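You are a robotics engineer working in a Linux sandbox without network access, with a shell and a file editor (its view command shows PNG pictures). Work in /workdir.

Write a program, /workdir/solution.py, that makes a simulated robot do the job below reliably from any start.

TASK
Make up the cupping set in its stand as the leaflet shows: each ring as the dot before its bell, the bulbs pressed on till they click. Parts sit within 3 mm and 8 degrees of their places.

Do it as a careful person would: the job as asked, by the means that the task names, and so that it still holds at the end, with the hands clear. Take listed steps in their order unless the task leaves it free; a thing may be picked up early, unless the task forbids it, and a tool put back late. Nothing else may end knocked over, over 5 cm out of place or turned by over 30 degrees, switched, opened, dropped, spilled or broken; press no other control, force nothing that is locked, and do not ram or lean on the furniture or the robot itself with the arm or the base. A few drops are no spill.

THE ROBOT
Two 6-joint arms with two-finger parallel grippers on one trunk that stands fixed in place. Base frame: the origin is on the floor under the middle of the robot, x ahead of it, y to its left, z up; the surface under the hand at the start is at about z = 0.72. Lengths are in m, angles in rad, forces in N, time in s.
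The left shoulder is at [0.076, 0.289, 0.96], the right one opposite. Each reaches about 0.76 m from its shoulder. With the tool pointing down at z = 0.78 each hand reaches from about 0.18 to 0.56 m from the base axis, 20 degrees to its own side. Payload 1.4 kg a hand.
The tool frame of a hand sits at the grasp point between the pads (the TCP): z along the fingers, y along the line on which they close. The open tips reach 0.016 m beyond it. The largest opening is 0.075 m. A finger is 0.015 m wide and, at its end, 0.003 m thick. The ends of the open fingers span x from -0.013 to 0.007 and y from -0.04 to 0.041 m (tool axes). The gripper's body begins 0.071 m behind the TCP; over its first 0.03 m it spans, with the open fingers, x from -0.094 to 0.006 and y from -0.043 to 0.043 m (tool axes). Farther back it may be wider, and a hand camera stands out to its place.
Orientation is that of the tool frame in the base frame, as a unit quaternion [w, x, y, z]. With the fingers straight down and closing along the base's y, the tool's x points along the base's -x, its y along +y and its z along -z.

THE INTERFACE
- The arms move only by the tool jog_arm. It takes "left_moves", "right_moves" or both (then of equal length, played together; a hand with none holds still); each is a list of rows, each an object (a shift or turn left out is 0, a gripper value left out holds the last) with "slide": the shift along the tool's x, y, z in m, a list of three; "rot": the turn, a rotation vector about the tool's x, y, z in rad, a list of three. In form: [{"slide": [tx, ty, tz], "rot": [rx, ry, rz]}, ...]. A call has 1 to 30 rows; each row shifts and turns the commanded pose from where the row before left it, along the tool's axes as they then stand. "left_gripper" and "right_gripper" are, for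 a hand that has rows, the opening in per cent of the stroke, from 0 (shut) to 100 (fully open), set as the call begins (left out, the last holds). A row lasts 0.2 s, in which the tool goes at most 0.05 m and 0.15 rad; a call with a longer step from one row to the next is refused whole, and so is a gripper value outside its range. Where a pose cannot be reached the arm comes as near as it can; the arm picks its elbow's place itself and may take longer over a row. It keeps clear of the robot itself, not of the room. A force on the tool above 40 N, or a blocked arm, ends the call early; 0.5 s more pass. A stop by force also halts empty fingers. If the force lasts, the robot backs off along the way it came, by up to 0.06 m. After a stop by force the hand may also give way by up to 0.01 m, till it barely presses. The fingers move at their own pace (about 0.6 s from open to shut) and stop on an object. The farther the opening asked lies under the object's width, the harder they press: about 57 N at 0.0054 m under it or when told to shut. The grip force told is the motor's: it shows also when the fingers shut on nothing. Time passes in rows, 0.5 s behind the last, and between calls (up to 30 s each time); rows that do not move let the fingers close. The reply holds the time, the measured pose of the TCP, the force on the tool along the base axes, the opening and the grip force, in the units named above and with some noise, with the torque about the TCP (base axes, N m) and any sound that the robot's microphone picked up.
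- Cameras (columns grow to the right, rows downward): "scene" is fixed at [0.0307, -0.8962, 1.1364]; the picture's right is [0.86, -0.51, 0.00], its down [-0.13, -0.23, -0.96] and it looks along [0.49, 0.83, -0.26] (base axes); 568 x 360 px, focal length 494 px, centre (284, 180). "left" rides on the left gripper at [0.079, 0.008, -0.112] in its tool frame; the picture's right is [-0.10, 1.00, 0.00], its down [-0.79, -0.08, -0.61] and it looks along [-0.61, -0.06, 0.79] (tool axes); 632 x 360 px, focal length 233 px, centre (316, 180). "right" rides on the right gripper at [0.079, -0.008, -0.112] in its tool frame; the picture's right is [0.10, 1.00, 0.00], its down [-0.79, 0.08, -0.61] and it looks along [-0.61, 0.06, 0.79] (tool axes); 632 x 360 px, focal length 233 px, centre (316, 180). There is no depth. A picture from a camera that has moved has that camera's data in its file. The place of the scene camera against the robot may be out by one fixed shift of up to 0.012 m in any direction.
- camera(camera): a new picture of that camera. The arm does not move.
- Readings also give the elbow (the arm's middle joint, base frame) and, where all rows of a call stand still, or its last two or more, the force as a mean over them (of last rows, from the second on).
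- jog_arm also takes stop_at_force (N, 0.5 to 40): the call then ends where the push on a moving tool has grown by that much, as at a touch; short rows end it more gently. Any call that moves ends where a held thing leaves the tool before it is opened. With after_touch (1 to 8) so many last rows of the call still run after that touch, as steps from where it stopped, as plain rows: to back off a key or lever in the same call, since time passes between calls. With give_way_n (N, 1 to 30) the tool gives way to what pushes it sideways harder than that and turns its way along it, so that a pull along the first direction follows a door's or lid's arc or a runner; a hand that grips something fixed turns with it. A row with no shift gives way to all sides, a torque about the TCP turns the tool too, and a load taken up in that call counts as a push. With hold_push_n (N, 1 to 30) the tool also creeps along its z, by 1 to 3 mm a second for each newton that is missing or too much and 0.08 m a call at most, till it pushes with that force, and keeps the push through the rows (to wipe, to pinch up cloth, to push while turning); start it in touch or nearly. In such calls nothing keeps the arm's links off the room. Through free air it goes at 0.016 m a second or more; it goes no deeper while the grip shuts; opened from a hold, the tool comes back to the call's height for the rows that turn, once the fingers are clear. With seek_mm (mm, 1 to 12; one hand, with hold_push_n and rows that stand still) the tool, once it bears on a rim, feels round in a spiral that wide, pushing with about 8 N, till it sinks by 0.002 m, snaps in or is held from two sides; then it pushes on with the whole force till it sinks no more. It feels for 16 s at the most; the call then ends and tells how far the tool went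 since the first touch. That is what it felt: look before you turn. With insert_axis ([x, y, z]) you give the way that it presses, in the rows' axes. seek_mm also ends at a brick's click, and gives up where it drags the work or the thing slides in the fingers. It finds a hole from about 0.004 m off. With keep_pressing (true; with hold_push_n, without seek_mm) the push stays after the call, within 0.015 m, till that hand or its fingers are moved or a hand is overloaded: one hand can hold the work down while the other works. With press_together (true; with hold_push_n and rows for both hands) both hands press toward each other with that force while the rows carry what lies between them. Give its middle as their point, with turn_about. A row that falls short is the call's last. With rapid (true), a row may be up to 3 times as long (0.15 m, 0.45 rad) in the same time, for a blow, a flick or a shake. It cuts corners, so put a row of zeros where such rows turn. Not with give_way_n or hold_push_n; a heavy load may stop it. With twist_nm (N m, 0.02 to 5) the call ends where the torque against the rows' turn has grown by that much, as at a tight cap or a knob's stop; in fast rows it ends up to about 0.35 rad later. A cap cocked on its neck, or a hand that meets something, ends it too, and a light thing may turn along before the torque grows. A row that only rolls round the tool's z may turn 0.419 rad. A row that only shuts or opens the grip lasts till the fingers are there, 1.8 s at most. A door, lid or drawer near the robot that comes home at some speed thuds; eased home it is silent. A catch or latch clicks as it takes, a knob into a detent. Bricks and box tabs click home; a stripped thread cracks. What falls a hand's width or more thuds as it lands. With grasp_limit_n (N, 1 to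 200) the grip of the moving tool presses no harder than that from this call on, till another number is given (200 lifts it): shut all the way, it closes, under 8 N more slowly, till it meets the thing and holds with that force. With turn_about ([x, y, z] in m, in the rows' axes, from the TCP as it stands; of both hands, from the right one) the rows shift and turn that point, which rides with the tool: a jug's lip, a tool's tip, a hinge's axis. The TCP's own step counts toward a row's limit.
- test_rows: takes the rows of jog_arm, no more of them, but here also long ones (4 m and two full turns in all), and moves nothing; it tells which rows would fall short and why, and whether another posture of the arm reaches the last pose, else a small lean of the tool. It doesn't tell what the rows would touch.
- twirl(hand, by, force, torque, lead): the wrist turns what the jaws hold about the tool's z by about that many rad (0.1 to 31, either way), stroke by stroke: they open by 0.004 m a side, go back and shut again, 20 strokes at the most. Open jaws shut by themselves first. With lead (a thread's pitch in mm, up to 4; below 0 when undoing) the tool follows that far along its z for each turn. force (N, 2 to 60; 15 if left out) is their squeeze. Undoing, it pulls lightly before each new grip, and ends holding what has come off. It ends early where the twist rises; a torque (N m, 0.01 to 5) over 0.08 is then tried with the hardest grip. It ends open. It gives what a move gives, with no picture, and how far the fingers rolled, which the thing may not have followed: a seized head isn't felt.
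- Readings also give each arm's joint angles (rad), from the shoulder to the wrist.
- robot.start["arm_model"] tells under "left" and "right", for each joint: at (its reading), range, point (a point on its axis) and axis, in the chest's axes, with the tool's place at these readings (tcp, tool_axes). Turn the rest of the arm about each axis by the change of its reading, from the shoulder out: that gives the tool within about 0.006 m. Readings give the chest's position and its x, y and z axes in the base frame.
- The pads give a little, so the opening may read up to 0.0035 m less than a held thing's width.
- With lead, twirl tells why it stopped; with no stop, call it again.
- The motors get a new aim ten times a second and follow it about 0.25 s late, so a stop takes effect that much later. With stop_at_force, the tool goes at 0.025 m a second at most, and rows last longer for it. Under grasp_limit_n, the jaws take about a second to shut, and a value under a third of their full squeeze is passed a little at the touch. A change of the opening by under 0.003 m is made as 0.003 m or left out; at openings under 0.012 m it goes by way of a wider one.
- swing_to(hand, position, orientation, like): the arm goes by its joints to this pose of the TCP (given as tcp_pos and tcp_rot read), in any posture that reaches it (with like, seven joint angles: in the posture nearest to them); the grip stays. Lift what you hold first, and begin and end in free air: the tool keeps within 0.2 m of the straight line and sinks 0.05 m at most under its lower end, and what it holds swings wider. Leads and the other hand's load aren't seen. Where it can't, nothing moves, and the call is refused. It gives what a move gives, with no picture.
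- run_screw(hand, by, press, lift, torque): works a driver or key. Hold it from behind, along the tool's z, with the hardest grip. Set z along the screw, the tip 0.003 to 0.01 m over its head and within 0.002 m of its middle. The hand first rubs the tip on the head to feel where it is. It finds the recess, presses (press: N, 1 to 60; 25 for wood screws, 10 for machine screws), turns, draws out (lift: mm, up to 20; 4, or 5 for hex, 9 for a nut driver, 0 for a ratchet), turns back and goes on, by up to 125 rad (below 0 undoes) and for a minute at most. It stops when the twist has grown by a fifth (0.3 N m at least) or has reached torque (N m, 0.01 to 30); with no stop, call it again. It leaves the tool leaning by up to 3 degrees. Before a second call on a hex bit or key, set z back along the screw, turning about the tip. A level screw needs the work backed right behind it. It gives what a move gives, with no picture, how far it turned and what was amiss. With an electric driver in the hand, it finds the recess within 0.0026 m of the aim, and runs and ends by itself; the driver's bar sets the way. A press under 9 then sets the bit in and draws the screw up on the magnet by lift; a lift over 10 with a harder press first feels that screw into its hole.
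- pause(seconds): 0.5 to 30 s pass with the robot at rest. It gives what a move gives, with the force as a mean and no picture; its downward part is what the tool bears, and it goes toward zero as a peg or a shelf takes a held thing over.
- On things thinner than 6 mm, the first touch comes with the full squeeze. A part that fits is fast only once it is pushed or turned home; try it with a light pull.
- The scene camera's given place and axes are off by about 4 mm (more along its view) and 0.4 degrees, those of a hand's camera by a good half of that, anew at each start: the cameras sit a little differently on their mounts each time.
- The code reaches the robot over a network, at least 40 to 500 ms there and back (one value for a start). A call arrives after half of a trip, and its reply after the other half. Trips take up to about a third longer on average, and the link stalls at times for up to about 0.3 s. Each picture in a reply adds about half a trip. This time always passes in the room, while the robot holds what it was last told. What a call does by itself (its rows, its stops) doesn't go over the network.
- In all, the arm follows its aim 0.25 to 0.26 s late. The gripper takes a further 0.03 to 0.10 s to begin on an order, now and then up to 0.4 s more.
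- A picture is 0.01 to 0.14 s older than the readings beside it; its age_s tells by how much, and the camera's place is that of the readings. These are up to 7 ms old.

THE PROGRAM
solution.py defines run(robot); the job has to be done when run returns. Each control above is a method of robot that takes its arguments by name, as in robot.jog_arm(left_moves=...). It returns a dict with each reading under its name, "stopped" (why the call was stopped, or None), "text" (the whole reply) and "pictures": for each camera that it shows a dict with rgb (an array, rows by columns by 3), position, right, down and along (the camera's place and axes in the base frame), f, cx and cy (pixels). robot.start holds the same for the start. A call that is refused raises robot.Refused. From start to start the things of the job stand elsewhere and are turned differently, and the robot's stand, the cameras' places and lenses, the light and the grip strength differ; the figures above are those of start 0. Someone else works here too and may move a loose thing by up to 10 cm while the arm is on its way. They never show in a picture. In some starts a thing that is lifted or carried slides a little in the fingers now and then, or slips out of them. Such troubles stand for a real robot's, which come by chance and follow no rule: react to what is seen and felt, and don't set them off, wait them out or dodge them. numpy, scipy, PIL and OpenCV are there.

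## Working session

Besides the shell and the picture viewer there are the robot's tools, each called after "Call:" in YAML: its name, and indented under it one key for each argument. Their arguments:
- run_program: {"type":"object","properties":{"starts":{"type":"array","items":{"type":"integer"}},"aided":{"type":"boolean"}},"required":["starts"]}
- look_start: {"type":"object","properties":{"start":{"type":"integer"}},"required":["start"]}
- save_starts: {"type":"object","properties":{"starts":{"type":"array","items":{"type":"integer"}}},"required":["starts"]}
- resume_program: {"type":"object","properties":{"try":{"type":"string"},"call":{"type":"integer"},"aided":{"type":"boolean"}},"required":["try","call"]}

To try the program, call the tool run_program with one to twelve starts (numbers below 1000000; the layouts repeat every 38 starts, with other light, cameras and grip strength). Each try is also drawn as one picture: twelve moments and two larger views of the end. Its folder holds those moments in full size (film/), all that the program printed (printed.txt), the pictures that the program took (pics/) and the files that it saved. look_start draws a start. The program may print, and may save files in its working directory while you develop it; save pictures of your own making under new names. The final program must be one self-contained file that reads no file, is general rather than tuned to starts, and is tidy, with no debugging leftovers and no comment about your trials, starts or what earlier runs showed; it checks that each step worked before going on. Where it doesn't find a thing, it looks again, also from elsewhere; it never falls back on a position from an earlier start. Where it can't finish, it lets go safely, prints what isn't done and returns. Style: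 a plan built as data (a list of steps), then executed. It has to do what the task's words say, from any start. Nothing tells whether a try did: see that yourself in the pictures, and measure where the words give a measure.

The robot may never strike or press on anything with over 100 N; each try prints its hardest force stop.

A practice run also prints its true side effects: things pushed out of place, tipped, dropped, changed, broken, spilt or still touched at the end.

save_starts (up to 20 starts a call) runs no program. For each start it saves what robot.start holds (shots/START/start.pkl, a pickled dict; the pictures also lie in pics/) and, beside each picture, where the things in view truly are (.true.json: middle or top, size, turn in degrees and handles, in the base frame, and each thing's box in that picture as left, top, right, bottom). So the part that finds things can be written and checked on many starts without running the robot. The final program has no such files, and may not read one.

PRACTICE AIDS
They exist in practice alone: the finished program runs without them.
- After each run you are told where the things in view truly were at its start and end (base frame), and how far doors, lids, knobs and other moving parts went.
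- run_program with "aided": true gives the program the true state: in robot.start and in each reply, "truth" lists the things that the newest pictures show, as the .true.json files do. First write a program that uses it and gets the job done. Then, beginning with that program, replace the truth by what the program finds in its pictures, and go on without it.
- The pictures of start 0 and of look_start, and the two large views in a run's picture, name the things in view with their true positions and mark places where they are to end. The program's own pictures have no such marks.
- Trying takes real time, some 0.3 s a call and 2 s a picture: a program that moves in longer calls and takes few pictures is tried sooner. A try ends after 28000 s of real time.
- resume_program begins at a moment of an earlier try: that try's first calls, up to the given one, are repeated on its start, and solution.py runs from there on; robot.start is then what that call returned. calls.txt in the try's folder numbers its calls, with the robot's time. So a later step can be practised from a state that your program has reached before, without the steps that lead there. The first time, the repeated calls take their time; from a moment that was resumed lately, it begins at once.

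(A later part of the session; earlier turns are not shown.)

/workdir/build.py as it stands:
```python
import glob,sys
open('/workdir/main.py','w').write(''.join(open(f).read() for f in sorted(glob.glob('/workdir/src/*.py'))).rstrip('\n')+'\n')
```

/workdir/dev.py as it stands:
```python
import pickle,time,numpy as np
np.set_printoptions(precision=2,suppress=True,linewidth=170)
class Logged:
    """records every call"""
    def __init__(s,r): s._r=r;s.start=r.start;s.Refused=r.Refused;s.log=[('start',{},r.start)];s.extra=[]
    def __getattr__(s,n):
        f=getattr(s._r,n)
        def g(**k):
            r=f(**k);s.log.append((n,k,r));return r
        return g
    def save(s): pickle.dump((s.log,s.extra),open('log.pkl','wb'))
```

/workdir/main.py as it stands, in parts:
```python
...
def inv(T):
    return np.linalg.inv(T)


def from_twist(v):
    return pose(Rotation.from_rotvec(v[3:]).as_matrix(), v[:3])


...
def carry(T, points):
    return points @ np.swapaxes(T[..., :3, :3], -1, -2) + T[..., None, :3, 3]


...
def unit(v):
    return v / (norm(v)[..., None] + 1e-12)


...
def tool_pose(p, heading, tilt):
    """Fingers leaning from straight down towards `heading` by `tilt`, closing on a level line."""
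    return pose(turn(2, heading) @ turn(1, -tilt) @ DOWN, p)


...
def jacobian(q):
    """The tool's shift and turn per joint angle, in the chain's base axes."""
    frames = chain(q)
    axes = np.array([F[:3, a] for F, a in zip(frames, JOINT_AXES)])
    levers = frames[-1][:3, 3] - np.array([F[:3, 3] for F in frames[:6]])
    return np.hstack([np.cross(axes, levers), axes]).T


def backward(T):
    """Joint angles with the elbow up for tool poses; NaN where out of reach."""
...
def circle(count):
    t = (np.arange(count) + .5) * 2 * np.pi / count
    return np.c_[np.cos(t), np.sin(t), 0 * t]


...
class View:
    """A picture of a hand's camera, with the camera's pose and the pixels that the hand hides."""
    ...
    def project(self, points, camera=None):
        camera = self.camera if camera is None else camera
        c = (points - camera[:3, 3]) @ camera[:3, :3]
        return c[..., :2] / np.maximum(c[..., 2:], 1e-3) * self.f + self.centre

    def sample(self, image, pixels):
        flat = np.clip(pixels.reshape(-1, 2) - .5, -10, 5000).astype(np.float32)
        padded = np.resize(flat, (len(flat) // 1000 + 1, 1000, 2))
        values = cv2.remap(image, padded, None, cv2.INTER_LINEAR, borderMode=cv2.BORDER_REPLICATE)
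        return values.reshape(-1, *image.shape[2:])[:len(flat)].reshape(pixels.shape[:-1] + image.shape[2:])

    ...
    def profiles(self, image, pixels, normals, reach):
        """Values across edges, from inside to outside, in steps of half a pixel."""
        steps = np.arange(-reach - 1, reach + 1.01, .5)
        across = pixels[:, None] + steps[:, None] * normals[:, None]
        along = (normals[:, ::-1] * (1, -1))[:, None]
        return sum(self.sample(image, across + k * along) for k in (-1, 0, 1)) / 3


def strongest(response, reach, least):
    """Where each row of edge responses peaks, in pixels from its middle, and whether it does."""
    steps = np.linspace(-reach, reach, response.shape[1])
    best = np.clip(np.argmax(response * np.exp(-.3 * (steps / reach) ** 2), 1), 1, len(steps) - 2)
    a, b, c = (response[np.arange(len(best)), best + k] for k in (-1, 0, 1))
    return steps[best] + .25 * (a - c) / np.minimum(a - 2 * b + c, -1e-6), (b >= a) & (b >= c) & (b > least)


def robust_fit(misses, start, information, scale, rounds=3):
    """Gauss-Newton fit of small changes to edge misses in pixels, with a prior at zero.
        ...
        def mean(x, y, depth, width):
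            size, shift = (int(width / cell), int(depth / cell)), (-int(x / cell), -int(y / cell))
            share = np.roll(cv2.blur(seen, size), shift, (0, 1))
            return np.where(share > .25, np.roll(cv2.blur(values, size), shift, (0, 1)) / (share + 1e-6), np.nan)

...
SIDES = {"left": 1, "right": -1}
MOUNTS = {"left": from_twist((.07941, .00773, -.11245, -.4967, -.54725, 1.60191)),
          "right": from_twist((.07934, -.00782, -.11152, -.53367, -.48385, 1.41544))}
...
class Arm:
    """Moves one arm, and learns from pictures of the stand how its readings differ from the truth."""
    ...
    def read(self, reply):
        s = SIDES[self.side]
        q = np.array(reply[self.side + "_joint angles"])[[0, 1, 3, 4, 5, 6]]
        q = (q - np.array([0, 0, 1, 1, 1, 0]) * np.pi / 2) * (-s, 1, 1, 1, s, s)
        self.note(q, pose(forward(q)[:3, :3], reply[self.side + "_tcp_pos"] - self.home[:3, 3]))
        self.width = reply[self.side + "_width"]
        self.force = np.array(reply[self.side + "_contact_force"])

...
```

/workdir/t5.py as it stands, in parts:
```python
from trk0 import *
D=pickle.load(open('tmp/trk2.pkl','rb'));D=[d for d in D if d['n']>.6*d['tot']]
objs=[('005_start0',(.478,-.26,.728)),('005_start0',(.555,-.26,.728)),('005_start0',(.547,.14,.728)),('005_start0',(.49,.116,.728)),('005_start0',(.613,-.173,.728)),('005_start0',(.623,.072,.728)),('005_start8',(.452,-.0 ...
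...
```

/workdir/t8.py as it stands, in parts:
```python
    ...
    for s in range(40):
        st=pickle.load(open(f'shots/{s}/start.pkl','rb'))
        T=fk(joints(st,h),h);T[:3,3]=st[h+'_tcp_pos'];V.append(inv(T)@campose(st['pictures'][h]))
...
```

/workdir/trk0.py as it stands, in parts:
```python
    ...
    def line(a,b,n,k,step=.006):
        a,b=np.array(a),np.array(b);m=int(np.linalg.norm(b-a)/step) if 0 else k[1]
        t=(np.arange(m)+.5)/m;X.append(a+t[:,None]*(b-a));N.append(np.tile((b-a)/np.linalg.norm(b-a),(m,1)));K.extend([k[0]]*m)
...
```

Call:
run_program:
  starts: [0,6]
  aided: true

```text
start 0: the program ran to its end; ended at 97 s after 89 calls; force stops 0; side effects: none; picture: runs/007_start0/film.png
truly, at the start (base frame, m): tiny cupping bell middle [0.49, 0.116, 0.759], turned -70.0 degrees; size ring middle [0.355, 0.016, 0.731], turned 131.0 degrees; small cupping bell middle [0.547, 0.14, 0.759], turned -90.0 degrees; size ring middle [0.311, -0.097, 0.725], turned 90.0 degrees; medium cupping bell middle [0.555, -0.26, 0.759], turned -90.0 degrees; size ring middle [0.296, -0.037, 0.725], turned 108.0 degrees; large cupping bell middle [0.478, -0.26, 0.759], turned -90.0 degrees; size ring middle [0.295, -0.159, 0.725], turned 162.0 degrees; glide oil bottle middle [0.613, -0.173, 0.771], turned -79.0 degrees; jade mushroom middle [0.623, 0.072, 0.753], turned -147.0 degrees; suction bulb middle [0.406, 0.238, 0.736], turned -102.0 degrees; suction bulb middle [0.37, 0.091, 0.744], turned 2.0 degrees; suction bulb middle [0.417, -0.241, 0.744], turned 77.0 degrees; suction bulb middle [0.411, -0.343, 0.736], turned -145.0 degrees; cupping stand middle [0.51, -0.06, 0.74], turned -90.0 degrees; parts board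 middle [0.515, -0.06, 0.73], turned -90.0 degrees
truly, at the end (base frame, m): tiny cupping bell middle [0.49, 0.116, 0.759], turned -70.0 degrees; size ring middle [0.356, 0.016, 0.731], turned 131.0 degrees; small cupping bell middle [0.547, 0.14, 0.759], turned -90.0 degrees; size ring middle [0.311, -0.097, 0.725], turned 90.0 degrees; medium cupping bell middle [0.555, -0.26, 0.759], turned -90.0 degrees; size ring middle [0.296, -0.037, 0.725], turned 108.0 degrees; large cupping bell middle [0.478, -0.26, 0.759], turned -90.0 degrees; size ring middle [0.295, -0.159, 0.725], turned 162.0 degrees; glide oil bottle middle [0.613, -0.173, 0.771], turned -79.0 degrees; jade mushroom middle [0.623, 0.072, 0.753], turned -147.0 degrees; suction bulb middle [0.406, 0.238, 0.736], turned -102.0 degrees; suction bulb middle [0.371, 0.097, 0.744], turned 52.0 degrees; suction bulb middle [0.424, -0.241, 0.744], turned 27.0 degrees; suction bulb middle [0.411, -0.343, 0.736], turned -145.0 degrees; cupping stand middle [0.511, -0.06, 0.74], turned -90.0 degrees; parts board middle [0.515, -0.06, 0.73], turned -90.0 degrees

slack 0.6497713003881986
right side True [-0.18 -0.11  0.16] [-0.65 -0.26 -0.76]
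slack 0.6985602902641368
right side True [0.43 0.21 0.17] [0.31 0.09 0.  ]
right press True [0.19 0.51 0.33] [ 0.88 -0.57  0.26]
press [ 0.  0. 42.] [-0.58 -0.91 44.92] [0.3 0.3 0.6] [ -1.    14.29 -15.24   9.98   3.88   1.4 ] None
press [ 0.  0. 36.] [-0.03 -0.78 37.72] [-0.9  0.2  1.3] [ -1.23  10.08 -13.25  12.22   4.     1.6 ] None
press [ 0.  0. 30.] [-0.15 -0.85 32.34] [-0.2  0.5  0.7] [ -1.02  11.08 -12.02   9.03   3.9    1.41] None
press [ 0.  0. 24.] [ 0.58 -0.73 27.88] [0.9 1.3 0.8] [  0.41  13.79 -10.76   8.08   4.19   0.91] None
right press True [0.38 0.11 0.03] [ 1.09 -0.07 -0.62]
press [ 0.  0. 18.] [ 0.14 -0.56 20.59] [ 0.9 -0.2  0.3] [ 0.39 10.07 -8.62  6.17  4.38  1.  ] None
press [ 0.  0. 12.] [ 0.35 -0.63 15.95] [-0.9 -0.2  2.9] [  0.6   14.3  -11.13   7.49   4.28  -1.19] None
press [0. 0. 6.] [ 0.36 -0.62 15.46] [-2.4 -1.1  4.4] [ 0.46 25.76 -6.11 -9.97  4.35 -1.06] None
press [0. 0. 0.] [ 1.03 -0.22 14.82] [-4.6 -1.3  5.6] [  1.78  36.68  -1.64 -23.29   1.7   -2.22] None
right press True [ 0.04  1.   -0.33] [-0.05  0.4  -0.34]
press [ 0.  0. -6.] [ 1.93  0.19 15.69] [-3.7 -0.3  7.5] [  2.28  49.61   2.49 -37.56   1.51  -2.7 ] None
press [  0.   0. -12.] [ 2.28  0.28 14.76] [-6.9 -1.3 11.9] [  1.91  61.2    4.67 -50.36   2.7   -0.66] None
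press [  0.   0. -18.] [ 2.08  0.08 14.46] [-9.  -2.5 14.1] [  1.04  75.79   4.4  -64.62   4.14  -1.63] None
press [  0.   0. -24.] [ 2.22  0.12 13.95] [-9.2 -2.9 17. ] [  0.74  88.91   5.97 -79.28   4.29  -1.38] None
right press False [-0.24 -0.84  0.2 ] [-0.33 -0.16  0.68]
press [  0.   0. -30.] [ 3.61  0.19 12.4 ] [-10.6  -3.1  19.2] [  1.37  99.26  10.62 -91.23   3.98  -1.93] None
press [  0.   0. -36.] [ 5.41  0.86 11.83] [-11.5  -2.8  20.3] [   2.75  109.54   15.98 -102.86    1.3    -3.39] None
press [  0.   0. -42.] [ 8.28  1.72 11.06] [-11.7  -2.9  23.6] [   2.53  119.15   19.99 -107.45    1.41   -3.21] None
press [  0.   0. -48.] [ 9.86  2.08 10.45] [-12.9  -2.9  25.8] [   3.94  132.52   17.99 -111.76   -1.31   -4.42] None
right press False [0. 0. 0.] [-0.  0. -0.]
press [  0.   0. -54.] [13.61  3.23  9.99] [-14.1  -3.2  28.6] [   2.3   139.65   28.39 -121.29   -0.45   -3.02] None
press [  0.   0. -60.] [17.2   4.3   9.55] [-14.1  -4.4  29.4] [   2.13  150.43   29.89 -120.56   -0.34   -2.88] None
press [  0.   0. -66.] [23.09  6.    8.91] [-14.4  -4.7  30.4] [   0.74  159.39   29.52 -105.09    1.35   -1.41] None

start 6: the program ran to its end; ended at 111 s after 91 calls; force stops 0; side effects: none; picture: runs/007_start6/film.png
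truly, at the start (base frame, m): tiny cupping bell middle [0.475, 0.09, 0.759], turned -90.0 degrees; size ring middle [0.309, 0.087, 0.725], turned 57.0 degrees; small cupping bell middle [0.537, 0.069, 0.759], turned -157.0 degrees; size ring middle [0.32, -0.156, 0.725], turned 84.0 degrees; medium cupping bell middle [0.636, -0.227, 0.759], turned 148.0 degrees; size ring middle [0.277, -0.209, 0.725], turned -11.0 degrees; large cupping bell middle [0.512, -0.308, 0.759], turned -111.0 degrees; size ring middle [0.386, -0.136, 0.735], turned -49.0 degrees; glide oil bottle middle [0.644, -0.084, 0.771], turned -38.0 degrees; jade mushroom middle [0.621, 0.008, 0.753], turned -103.0 degrees; suction bulb middle [0.381, 0.088, 0.744], turned -76.0 degrees; suction bulb middle [0.386, 0.005, 0.744], turned -177.0 degrees; suction bulb middle [0.402, -0.255, 0.751], turned -90.0 degrees; suction bulb middle [0.388, -0.407, 0.736], turned -154.0 degrees; yellow toner plug middle [0.392, -0.434, 0.726], turned 90.0 degrees; cupping stand middle [0.51, -0.11, 0.74], turned -90.0 degrees
truly, at the end (base frame, m): tiny cupping bell middle [0.475, 0.09, 0.759], turned -90.0 degrees; size ring middle [0.309, 0.087, 0.725], turned 57.0 degrees; small cupping bell middle [0.537, 0.069, 0.759], turned -157.0 degrees; size ring middle [0.32, -0.156, 0.725], turned 84.0 degrees; medium cupping bell middle [0.636, -0.227, 0.759], turned 148.0 degrees; size ring middle [0.277, -0.209, 0.725], turned -11.0 degrees; large cupping bell middle [0.512, -0.308, 0.759], turned -111.0 degrees; size ring middle [0.386, -0.136, 0.735], turned -49.0 degrees; glide oil bottle middle [0.644, -0.084, 0.771], turned -38.0 degrees; jade mushroom middle [0.621, 0.008, 0.753], turned -103.0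 degrees; suction bulb middle [0.376, 0.086, 0.744], turned -126.0 degrees; suction bulb middle [0.385, 0.011, 0.744], turned 133.0 degrees; suction bulb middle [0.402, -0.255, 0.751], turned -90.0 degrees; suction bulb middle [0.388, -0.407, 0.736], turned -154.0 degrees; cupping stand middle [0.483, -0.108, 0.74], turned -101.0 degrees; parts board middle [0.515, -0.11, 0.73], turned -90.0 degrees
 0.06 0.49] [-0.29  1.01  0.27]
right press True [0.31 0.16 0.54] [ 0.52 -0.95  1.28]
press [ 0.  0. 42.] [ 1.57  0.05 44.29] [-0.6 -0.4  1.3] [ 0.88  4.34  0.94  1.47 -3.59  1.65] None
press [ 0.  0. 36.] [ 1.2  -0.06 37.8 ] [0.1 0.8 0.7] [ 1.01  2.11  3.89 -3.22 -3.64  1.53] None
press [ 0.  0. 30.] [ 1.32 -0.06 32.2 ] [-0.2 -0.2  1.9] [ 0.9   3.89  1.89 -0.96 -3.6   1.62] None
press [ 0.  0. 24.] [ 1.72 -0.04 26.2 ] [0.3 0.3 0.9] [ 1.14  3.94  1.22  1.69 -3.7   1.41] None
right press True [ 0.25  0.39 -0.18] [ 0.92 -0.45 -0.05]
press [ 0.  0. 18.] [ 1.01 -0.04 19.9 ] [-0.6  0.2  1.7] [ 1.33  4.   -0.89  2.37 -3.67  1.47] None
press [ 0.  0. 12.] [ 1.72 -0.01 17.39] [-2.4 -0.4  2. ] [ 2.45 11.16  1.24 -3.86 -3.29  2.26] None
press [0. 0. 6.] [ 2.17  0.12 16.98] [-0.8 -0.2  4.7] [  1.95  23.26   4.34 -17.06  -3.94   0.91] None
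press [0. 0. 0.] [ 2.29  0.17 16.68] [-3.8 -0.2  8. ] [  1.62  36.95   4.88 -29.25  -3.8    1.2 ] None
right press True [ 0.01  0.54 -0.28] [-0.28 -0.05 -0.12]
press [ 0.  0. -6.] [ 2.64  0.25 16.99] [-4.7 -0.6  9.6] [  1.7   49.39   9.6  -46.46  -3.75   1.23] None
press [  0.   0. -12.] [ 3.21  0.33 16.88] [-6.9 -1.2 10.9] [  2.08  63.36  10.29 -58.05  -3.04   2.69] None
press [  0.   0. -18.] [ 3.89  0.56 16.34] [-7.5 -1.8 14.9] [  0.58  74.89  14.35 -72.61  -3.26   2.24] None
press [  0.   0. -24.] [ 4.58  0.68 16.03] [-10.8  -2.1  17.8] [  0.71  87.91  16.18 -85.42  -3.32   2.12] None
right press False [-0.11 -0.55  0.19] [-0.06  0.48 -0.07]
press [  0.   0. -30.] [ 5.49  0.7  15.05] [-11.1  -1.7  20.3] [  1.4  100.15  18.99 -98.44  -3.62   1.5 ] None
press [  0.   0. -36.] [ 6.87  0.93 14.64] [-11.6  -2.1  21.5] [   1.6   112.41   21.05 -108.73   -3.71    1.32] None
press [  0.   0. -42.] [ 9.76  1.44 14.4 ] [-13.3  -3.   25.1] [   1.54  121.58   29.28 -120.09   -3.68    1.38] None
press [  0.   0. -48.] [13.84  2.16 13.96] [-12.3  -3.1  26.7] [   1.53  133.73   26.56 -111.48   -3.68    1.39] None
right press False [ 0.  0. -0.] [ 0. -0.  0.]
press [  0.   0. -54.] [19.51  3.31 13.48] [-13.6  -2.6  28.3] [   1.08  139.85   35.42 -109.41   -3.47    3.79] None
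press [  0.   0. -60.] [25.16  4.53 12.9 ] [-15.5  -2.2  29.2] [  1.37 148.06  37.83 -98.99  -5.6    3.53] None
press [  0.   0. -66.] [ 58.68   9.91 -10.  ] [0.4 0.6 9.9] [  2.17  71.53  41.49 115.93  -2.87   2.47] None
press [  0.   0. -72.] [ 59.9   10.16 -10.72] [-2.8 -0.9 13.5] [  2.16  84.88  37.58 112.49  -4.09   0.91] None
right press False [0. 0. 0.] [ 0. -0.  0.]
```

```bash
cd /workdir; rm -f tmp/a.png; grep -v '^press' runs/007_start6/printed.txt | cut -c1-150 | head -40; cat > t9.py <<'E'
from main import *
import pickle
np.set_printoptions(precision=2,suppress=True,linewidth=170)
class R0: pass
for run in ['007_start0','007_start6']:
    log,extra=pickle.load(open(f'runs/{run}/log.pkl','rb'));r=R0();r.start=log[0][2];a=Arm(r,'right');A=[];B=[]
    for n,k,rep in log[1:]:
        if n=='jog_arm' and 'right_moves' in k:
            for m in k['right_moves']: a.command=a.command@from_twist(np.r_[m['slide'],m.get('rot',[0,0,0])])
            a.read(rep);A.append(backward(a.command)-a.q);B.append(jacobian(a.q).T@np.r_[rep['right_contact_force'],rep['right_wrist_torque']])
    A=np.array(A)[-20:-5];B=np.array(B)[-20:-5]
    print(np.c_[A*1000,B][::2]);print([np.polyfit(A[:,j],B[:,j],1)[0].round(1) for j in range(6)])
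# side views
log,extra=pickle.load(open('runs/007_start0/log.pkl','rb'));out=[]
for e in extra:
    if e['tag']!='side': continue
    v=View(log[e['i']][2]['pictures']['right'],e['C']);T=e['tools']['left'];im=log[e['i']][2]['pictures']['right']['rgb']
    x,z=np.meshgrid(np.arange(-.12,.11,.0005),np.arange(-.27,.03,.0005));y=-e['widths']['left']/2
    u=v.project(carry(T,np.stack([x,x*0+y,z],-1).reshape(-1,3))).reshape(x.shape+(2,))
    o=((v.sample(im,u)[...,::-1]/255.)**.6*255).astype(np.uint8).copy()
    for k in range(-12,12,2): cv2.line(o,(240+20*k,0),(240+20*k,600),(0,0,255) if k==0 else (255,200,0),1) if k%4==0 else 0
    for k in range(-24,4,4): cv2.line(o,(0,540+20*k),(460,540+20*k),(0,0,255) if k==0 else (255,200,0),1)
    out.append(o[:600,:460]);print(carry(inv(T),e['C'][None,:3,3]))
cv2.imwrite('tmp/a.png',np.hstack([out[i] for i in (0,3,4,5)]))
E
python3 t9.py
```

```text
True [0.06 0.3  0.96]
left cal True [-0.04  0.22  0.33] [ 0.89  7.01 -2.17]
left cal True [1.06 0.42 0.19] [ 0.14 -0.07  0.56]
left cal True [-0.17 -0.59  0.2 ] [2.   2.05 2.09]
left cal True [-0.74  0.32  0.5 ] [-1.62 -0.53 -0.18]
left cal True [ 0.11 -0.38 -0.62] [ 1.12 -0.04 -1.37]
left cal True [ 0.3  -0.07 -0.1 ] [-0.51  0.12 -0.67]
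[  6.25   0.67   2.6    8.01 -13.26  -4.09  -0.     4.3    4.93   5.5  -23.31  12.34   0.73   1.58  -0.27  -0.86  -1.64  -0.18   0.     0.56   1.14   
   2.     0.07  -0.12   0.03   0.67   0.48]
True [ 0.07 -0.31  0.96]
right cal True [-0.05 -2.73 -4.  ] [-9.76 24.39 29.8 ]
right cal True [ 0.64 -2.58 -2.78] [ 0.22 -0.91 -0.64]
right cal True [-1.61 -0.24  0.  ] [ 1.12 -0.25  1.83]
right cal True [-0.37 -0.22  1.37] [-1.75  0.09  0.07]
right cal True [ 0.13 -0.5  -0.43] [0.67 0.53 1.48]
right cal True [-0.22  0.2   0.25] [-0.48  0.77 -0.59]
[ -8.32  14.88   0.1   -3.98 -14.04 -64.99  -0.     9.76  -8.22  -8.42  35.92  55.44   1.78   2.99  -1.33  -0.17  -2.98  -0.48   0.     0.41   1.28   
   1.86   0.01  -0.02   0.07   0.95   0.31]
left cal True [ 0.45 -0.37  0.04] [0.48 0.11 0.81]
slack 0.6735042547639624
right side True [-0.   -0.25 -0.02] [-0.7  -0.42  0.23]
slack 0.6730604538611027
right side True [-0.06  0.23 -0.03] [-0.57  0.05 -1.31]
slack 0.6284439727771963
right side True [ 0.13 -0.5  -0.3 ] [ 0.94 -0.33  0.54]
slack 0.6734517926398353
right side True [-0.   -0.04 -0.02] [-0.31 -0.12  0.36]
slack 0.6732682287511075
right side True [0.   0.25 0.33] [ 0.14  0.71 -0.36]
slack 0.6288423453282249
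right side True [0.33 0.06 0.49] [-0.29  1.01  0.27]
right press True [0.31 0.16 0.54] [ 0.52 -0.95  1.28]
right press True [ 0.25  0.39 -0.18] [ 0.92 -0.45 -0.05]
right press True [ 0.01  0.54 -0.28] [-0.28 -0.05 -0.12]
right press False [-0.11 -0.55  0.19] [-0.06  0.48 -0.07]
right press False [ 0.  0. -0.] [ 0. -0.  0.]
right press False [0. 0. 0.] [ 0. -0.  0.]
[[  -1.     14.29  -15.24    9.98    3.88    1.4     0.08   -0.33   -0.3    -0.12    0.03   -0.03]
 [  -1.02   11.08  -12.02    9.03    3.9     1.41    0.23   -0.31   -0.17   -0.03    0.04   -0.04]
 [   0.39   10.07   -8.62    6.17    4.38    1.     -0.27   -0.22   -0.32   -0.14   -0.11   -0.02]
 [   0.46   25.76   -6.11   -9.97    4.35   -1.06   -0.2    -1.56   -0.25    0.29   -0.05   -0.02]
 [   2.28   49.61    2.49  -37.56    1.51   -2.7     0.35   -2.73   -0.66    0.39    0.08   -0.06]
 [   1.04   75.79    4.4   -64.62    4.14   -1.63    0.08   -4.65   -0.28    1.32    0.03   -0.04]
 [   1.37   99.26   10.62  -91.23    3.98   -1.93    0.01   -6.75   -1.09    1.32   -0.06   -0.  ]
 [   2.53  119.15   19.99 -107.45    1.41   -3.21    0.31   -8.69   -2.      1.18    0.03    0.01]]
[np.float64(48.2), np.float64(-71.8), np.float64(-36.6), np.float64(-13.4), np.float64(-18.5), np.float64(-7.5)]
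[[   1.01    2.11    3.89   -3.22   -3.64    1.53    0.35   -0.38   -0.3    -0.12    0.14   -0.06]
 [   1.14    3.94    1.22    1.69   -3.7     1.41    0.09   -0.47   -0.37   -0.13    0.03   -0.04]
 [   2.45   11.16    1.24   -3.86   -3.29    2.26   -0.05   -0.52    0.31    0.39   -0.     -0.09]
 [   1.62   36.95    4.88  -29.25   -3.8     1.2     0.23   -2.87   -0.66    0.48    0.08   -0.05]
 [   2.08   63.36   10.29  -58.05   -3.04    2.69    0.04   -3.6    -0.24    1.05   -0.02   -0.  ]
 [   0.71   87.91   16.18  -85.42   -3.32    2.12   -0.05   -5.99   -0.59    1.58   -0.01   -0.06]
 [   1.6   112.41   21.05 -108.73   -3.71    1.32    0.06   -7.55   -1.29    1.54    0.02   -0.02]
 [   1.53  133.73   26.56 -111.48   -3.68    1.39   -0.36  -10.04   -2.6     1.18   -0.08    0.01]]
[np.float64(11.8), np.float64(-69.6), np.float64(-61.2), np.float64(-13.9), np.float64(-53.1), np.float64(-8.2)]
[[-0.01 -0.3  -0.08]]
[[ 0.08 -0.29 -0.07]]
[[-0.07 -0.29 -0.06]]
[[-0.01 -0.3  -0.08]]
[[ 0.09 -0.3  -0.07]]
[[-0.07 -0.29 -0.06]]
```

View /workdir/tmp/a.png

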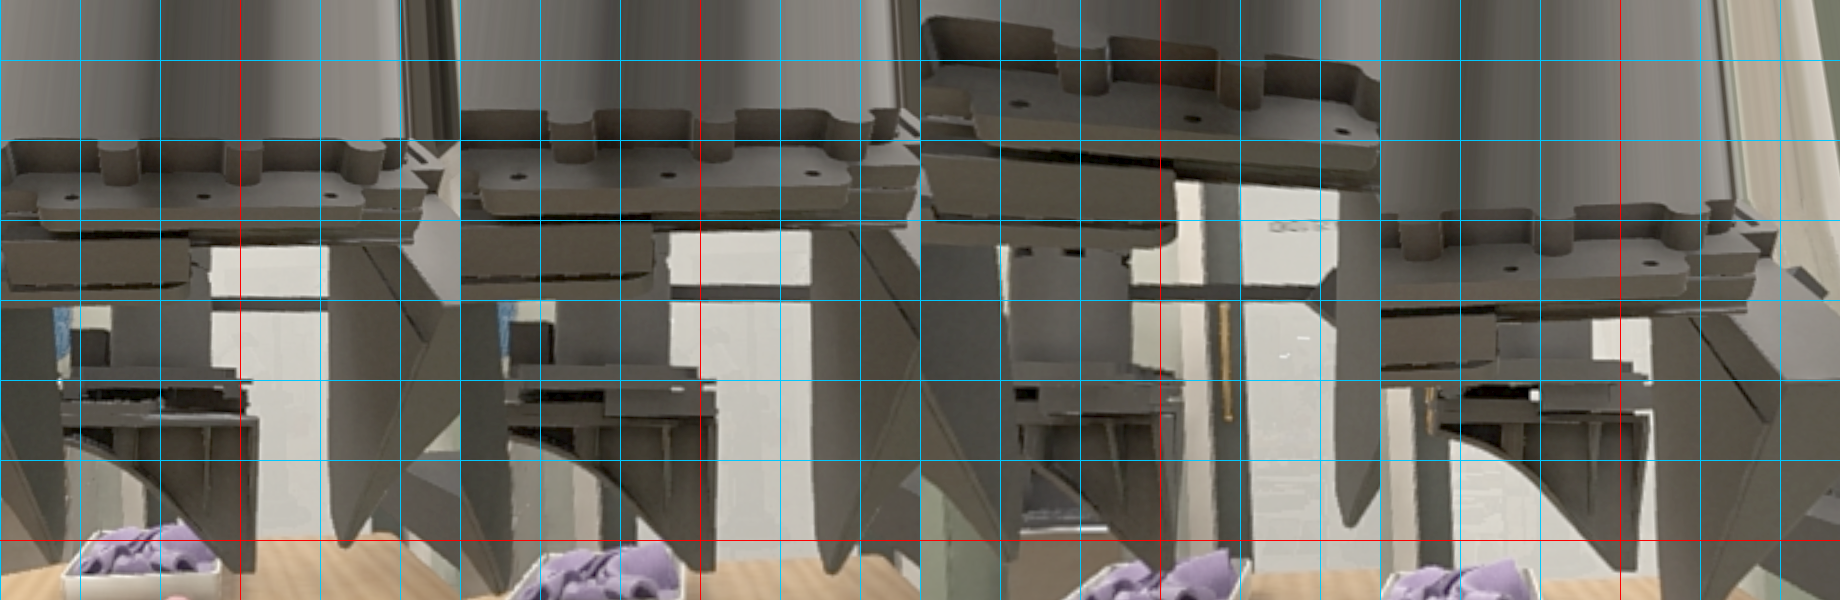

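```bash
cd /workdir; rm -f tmp/a.png
cat > fing.py <<'E'
from main import *
import pickle,kin
from scipy.optimize import least_squares
np.set_printoptions(precision=2,suppress=True,linewidth=170)
sets={}
for s in range(40):
    st=pickle.load(open(f'shots/{s}/start.pkl','rb'))
    for h in SIDES: sets[(s,h)]=[(st['pictures'][h],.075)]
for run,s in [('007_start0',0),('007_start6',6)]:
    log,ex=pickle.load(open(f'runs/{run}/log.pkl','rb'))
    for e in ex:
        if e['tag']=='cal': sets[(s,e['h'])].append((log[e['i']][2]['pictures'][e['h']],e['w']))
for d in pickle.load(open('tmp/trk2.pkl','rb')):
    k=(int(d['run'][9:]),d['h'])
    if not d['tag'] and len(sets[k])<(12 if k[0]==0 else 8): sets[k].append((dict(rgb=d['im'],f=233.3,cx=316,cy=180),d['r'][d['h']+'_width']))
Z=np.array([16,8,0,-10,-20,-30,-40])/1e3
g0=np.r_[7.5,7.5,16,[3,4.5,6.5,10,16,22,27],[-3,-10,-17,-25,-33,-43,-57]]/1e3
def edges(g,w):
    z=Z.copy();z[0]=g[2];xf=np.linspace(g[0],g[1],7)
    outer=np.c_[xf,g[3:10],z];back=np.c_[g[10:17],0*z,z];front=np.c_[xf,0*z,z]
    P=[];T=[];K=[]
    for s in(-1,1):
        for k,poly,n in((0,outer,4),(1,back,4),(2,front,4),(3,np.array([front[0],outer[0]]),3),(1,np.array([front[0],back[0]]),4)):
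            p=(poly+(0,w/2,0))*(1,s,1)
            for a,b in zip(p,p[1:]):
                t=(np.arange(n)+.5)/n;P.append(a+t[:,None]*(b-a));T.append(np.tile(unit(b-a),(n,1)));K+=[(k,s)]*n
    return np.vstack(P),np.vstack(T),np.array(K)
def observe(v,w,C,g,reach):
    P,T,K=edges(g,w);u=v.project(P,C);n=unit(v.project(P+1e-4*T,C)-u)[:,::-1]*(1,-1)
    out=np.zeros_like(P);out[:,1]=np.where(K[:,0]==0,1,-1)*K[:,1];out[K[:,0]==3]=(0,0,1)
    n*=np.sign(((v.project(P+1e-4*out,C)-u)*n).sum(1))[:,None]
    see=K[:,1]*C[1,3]<w/2
    ok=np.where(K[:,0]==1,see&(w>.02),np.where(K[:,0]==2,~see&(w>.02),True))
    val=v.profiles(v.rgb.max(2),u,n,reach);st=(val[:,4:]-val[:,:-4])/(val[:,:-4]+40)*(val[:,:-4]<130)
    j,f=strongest(st,reach,.3)
    # refine without the dark bias
    m=u+j[:,None]*n;val=v.profiles(v.rgb.max(2),m,n,2);j2,f2=strongest(val[:,4:]-val[:,:-4],2,25)
    i=np.flatnonzero(ok&f&f2);return i,(m+j2[:,None]*n)[i],n[i]
X={k:np.zeros(6) for k in sets};g=g0.copy();V={k:[(View(p,np.eye(4)),w) for p,w in sets[k]] for k in sets}
info=np.diag(np.repeat([.0023,.004],3)**-2.)
for reach in (10,7,4,3,2,2):
    H=np.diag(np.r_[[.001]*3,[.004]*7,[.003]*7]**-2.);b=H@(g-g0);keep={};rs=[]
    for k in sets:
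        C=lambda x:from_twist(x)@MOUNTS[k[1]];O=[observe(v,w,C(X[k]),g,reach) for v,w in V[k]]
        f=lambda x,g:np.concatenate([((v.project(edges(g,w)[0][i],C(x))-m)*n).sum(1) for (v,w),(i,m,n) in zip(V[k],O)])
        X[k],r,_=robust_fit(lambda x:f(x,g),X[k],info,reach/3,2);w=1/(1+(r/(reach/3))**2);rs.append(r)
        Jx=np.array([f(X[k]+1e-5*e,g)-r for e in np.eye(6)]).T/1e-5*w[:,None];Jg=np.array([f(X[k],g+1e-5*e)-r for e in np.eye(17)]).T/1e-5*w[:,None]
        Hx=Jx.T@Jx+info;A=np.linalg.solve(Hx,np.c_[Jx.T@Jg,Jx.T@(r*w)+info@X[k]]);H+=Jg.T@Jg-Jg.T@Jx@A[:,:-1];b+=Jg.T@(r*w)-Jg.T@Jx@A[:,-1];keep[k]=A
    d=-np.linalg.solve(H,b);g+=d
    for k in sets: X[k]-=keep[k][:,:-1]@d+keep[k][:,-1]
    print(reach,g*1000,np.median(abs(np.concatenate(rs))).round(2))
for h in SIDES: A=np.array([X[k] for k in X if k[1]==h])*1000;print(h,A.mean(0),A.std(0),abs(A).max(0))
for k in X:
    if k[0] in(0,6,8): print(k,X[k]*1000)
out=[]
for k,j in [((0,'right'),0),((0,'right'),3),((6,'left'),4),((6,'left'),6)]:
    v,w=V[k][j];o=cv2.resize(sets[k][j][0]['rgb'][130:260,215:415,::-1],None,fx=4,fy=4,interpolation=cv2.INTER_CUBIC)
    for p in (v.project(edges(g,w)[0],from_twist(X[k])@MOUNTS[k[1]])-(215,130))*4: cv2.circle(o,(int(p[0]),int(p[1])),1,(0,0,255),-1)
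    out.append(o)
cv2.imwrite('tmp/a.png',np.vstack([np.hstack(out[:2]),np.hstack(out[2:])]))
E
time python3 fing.py
```

```text
10 [  5.8    6.32  15.11   2.59   3.9    5.36   6.93  10.68  18.81  26.99  -3.85 -11.8  -18.61 -24.75 -30.99 -36.67 -42.94] 0.79
7 [  5.72   6.75  15.55   2.56   3.85   5.16   6.7   10.22  13.68  27.54  -4.81 -11.99 -18.66 -24.77 -31.2  -37.41 -44.93] 0.22
4 [  5.73   6.53  16.09   2.58   4.     5.32   6.94  10.73  14.66  26.94  -4.84 -12.37 -18.98 -25.02 -31.5  -37.87 -45.65] 0.18
3 [  5.75   6.15  15.96   2.6    4.04   5.41   7.1   11.04  15.15  26.49  -4.79 -12.25 -18.83 -24.91 -31.44 -37.86 -45.6 ] 0.15
2 [  5.72   6.04  15.59   2.62   3.99   5.39   7.04  10.96  15.15  25.37  -4.75 -11.88 -18.57 -24.7  -31.23 -37.72 -45.38] 0.14
2 [  5.72   6.    15.53   2.62   3.99   5.39   7.06  10.96  15.16  24.59  -4.76 -11.78 -18.55 -24.65 -31.19 -37.81 -45.43] 0.13
left [ 0.02  0.16  1.14 -0.05 -0.12  0.31] [1.69 1.58 1.98 1.06 0.71 1.08] [3.98 3.41 6.46 2.22 2.64 4.05]
right [ 0.21  0.19  0.45  0.5   0.13 -0.58] [2.13 1.54 2.02 1.1  0.55 1.01] [4.41 3.42 4.42 2.85 1.74 3.  ]
(0, 'left') [-1.27  1.18  2.23  1.45 -2.64  4.05]
(0, 'right') [ 2.7   3.11  1.6   1.56  0.92 -3.  ]
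(6, 'left') [ 0.21  1.29  1.58 -1.8  -1.47  0.79]
(6, 'right') [ 1.82  2.9   0.82  0.41 -0.04 -1.89]
(8, 'left') [-0.67 -0.25  0.63  2.22 -1.28  1.25]
(8, 'right') [ 4.41  1.93 -2.49 -0.54  1.74  0.34]
real	0m36.414s
user	0m35.848s
sys	0m0.413s
```

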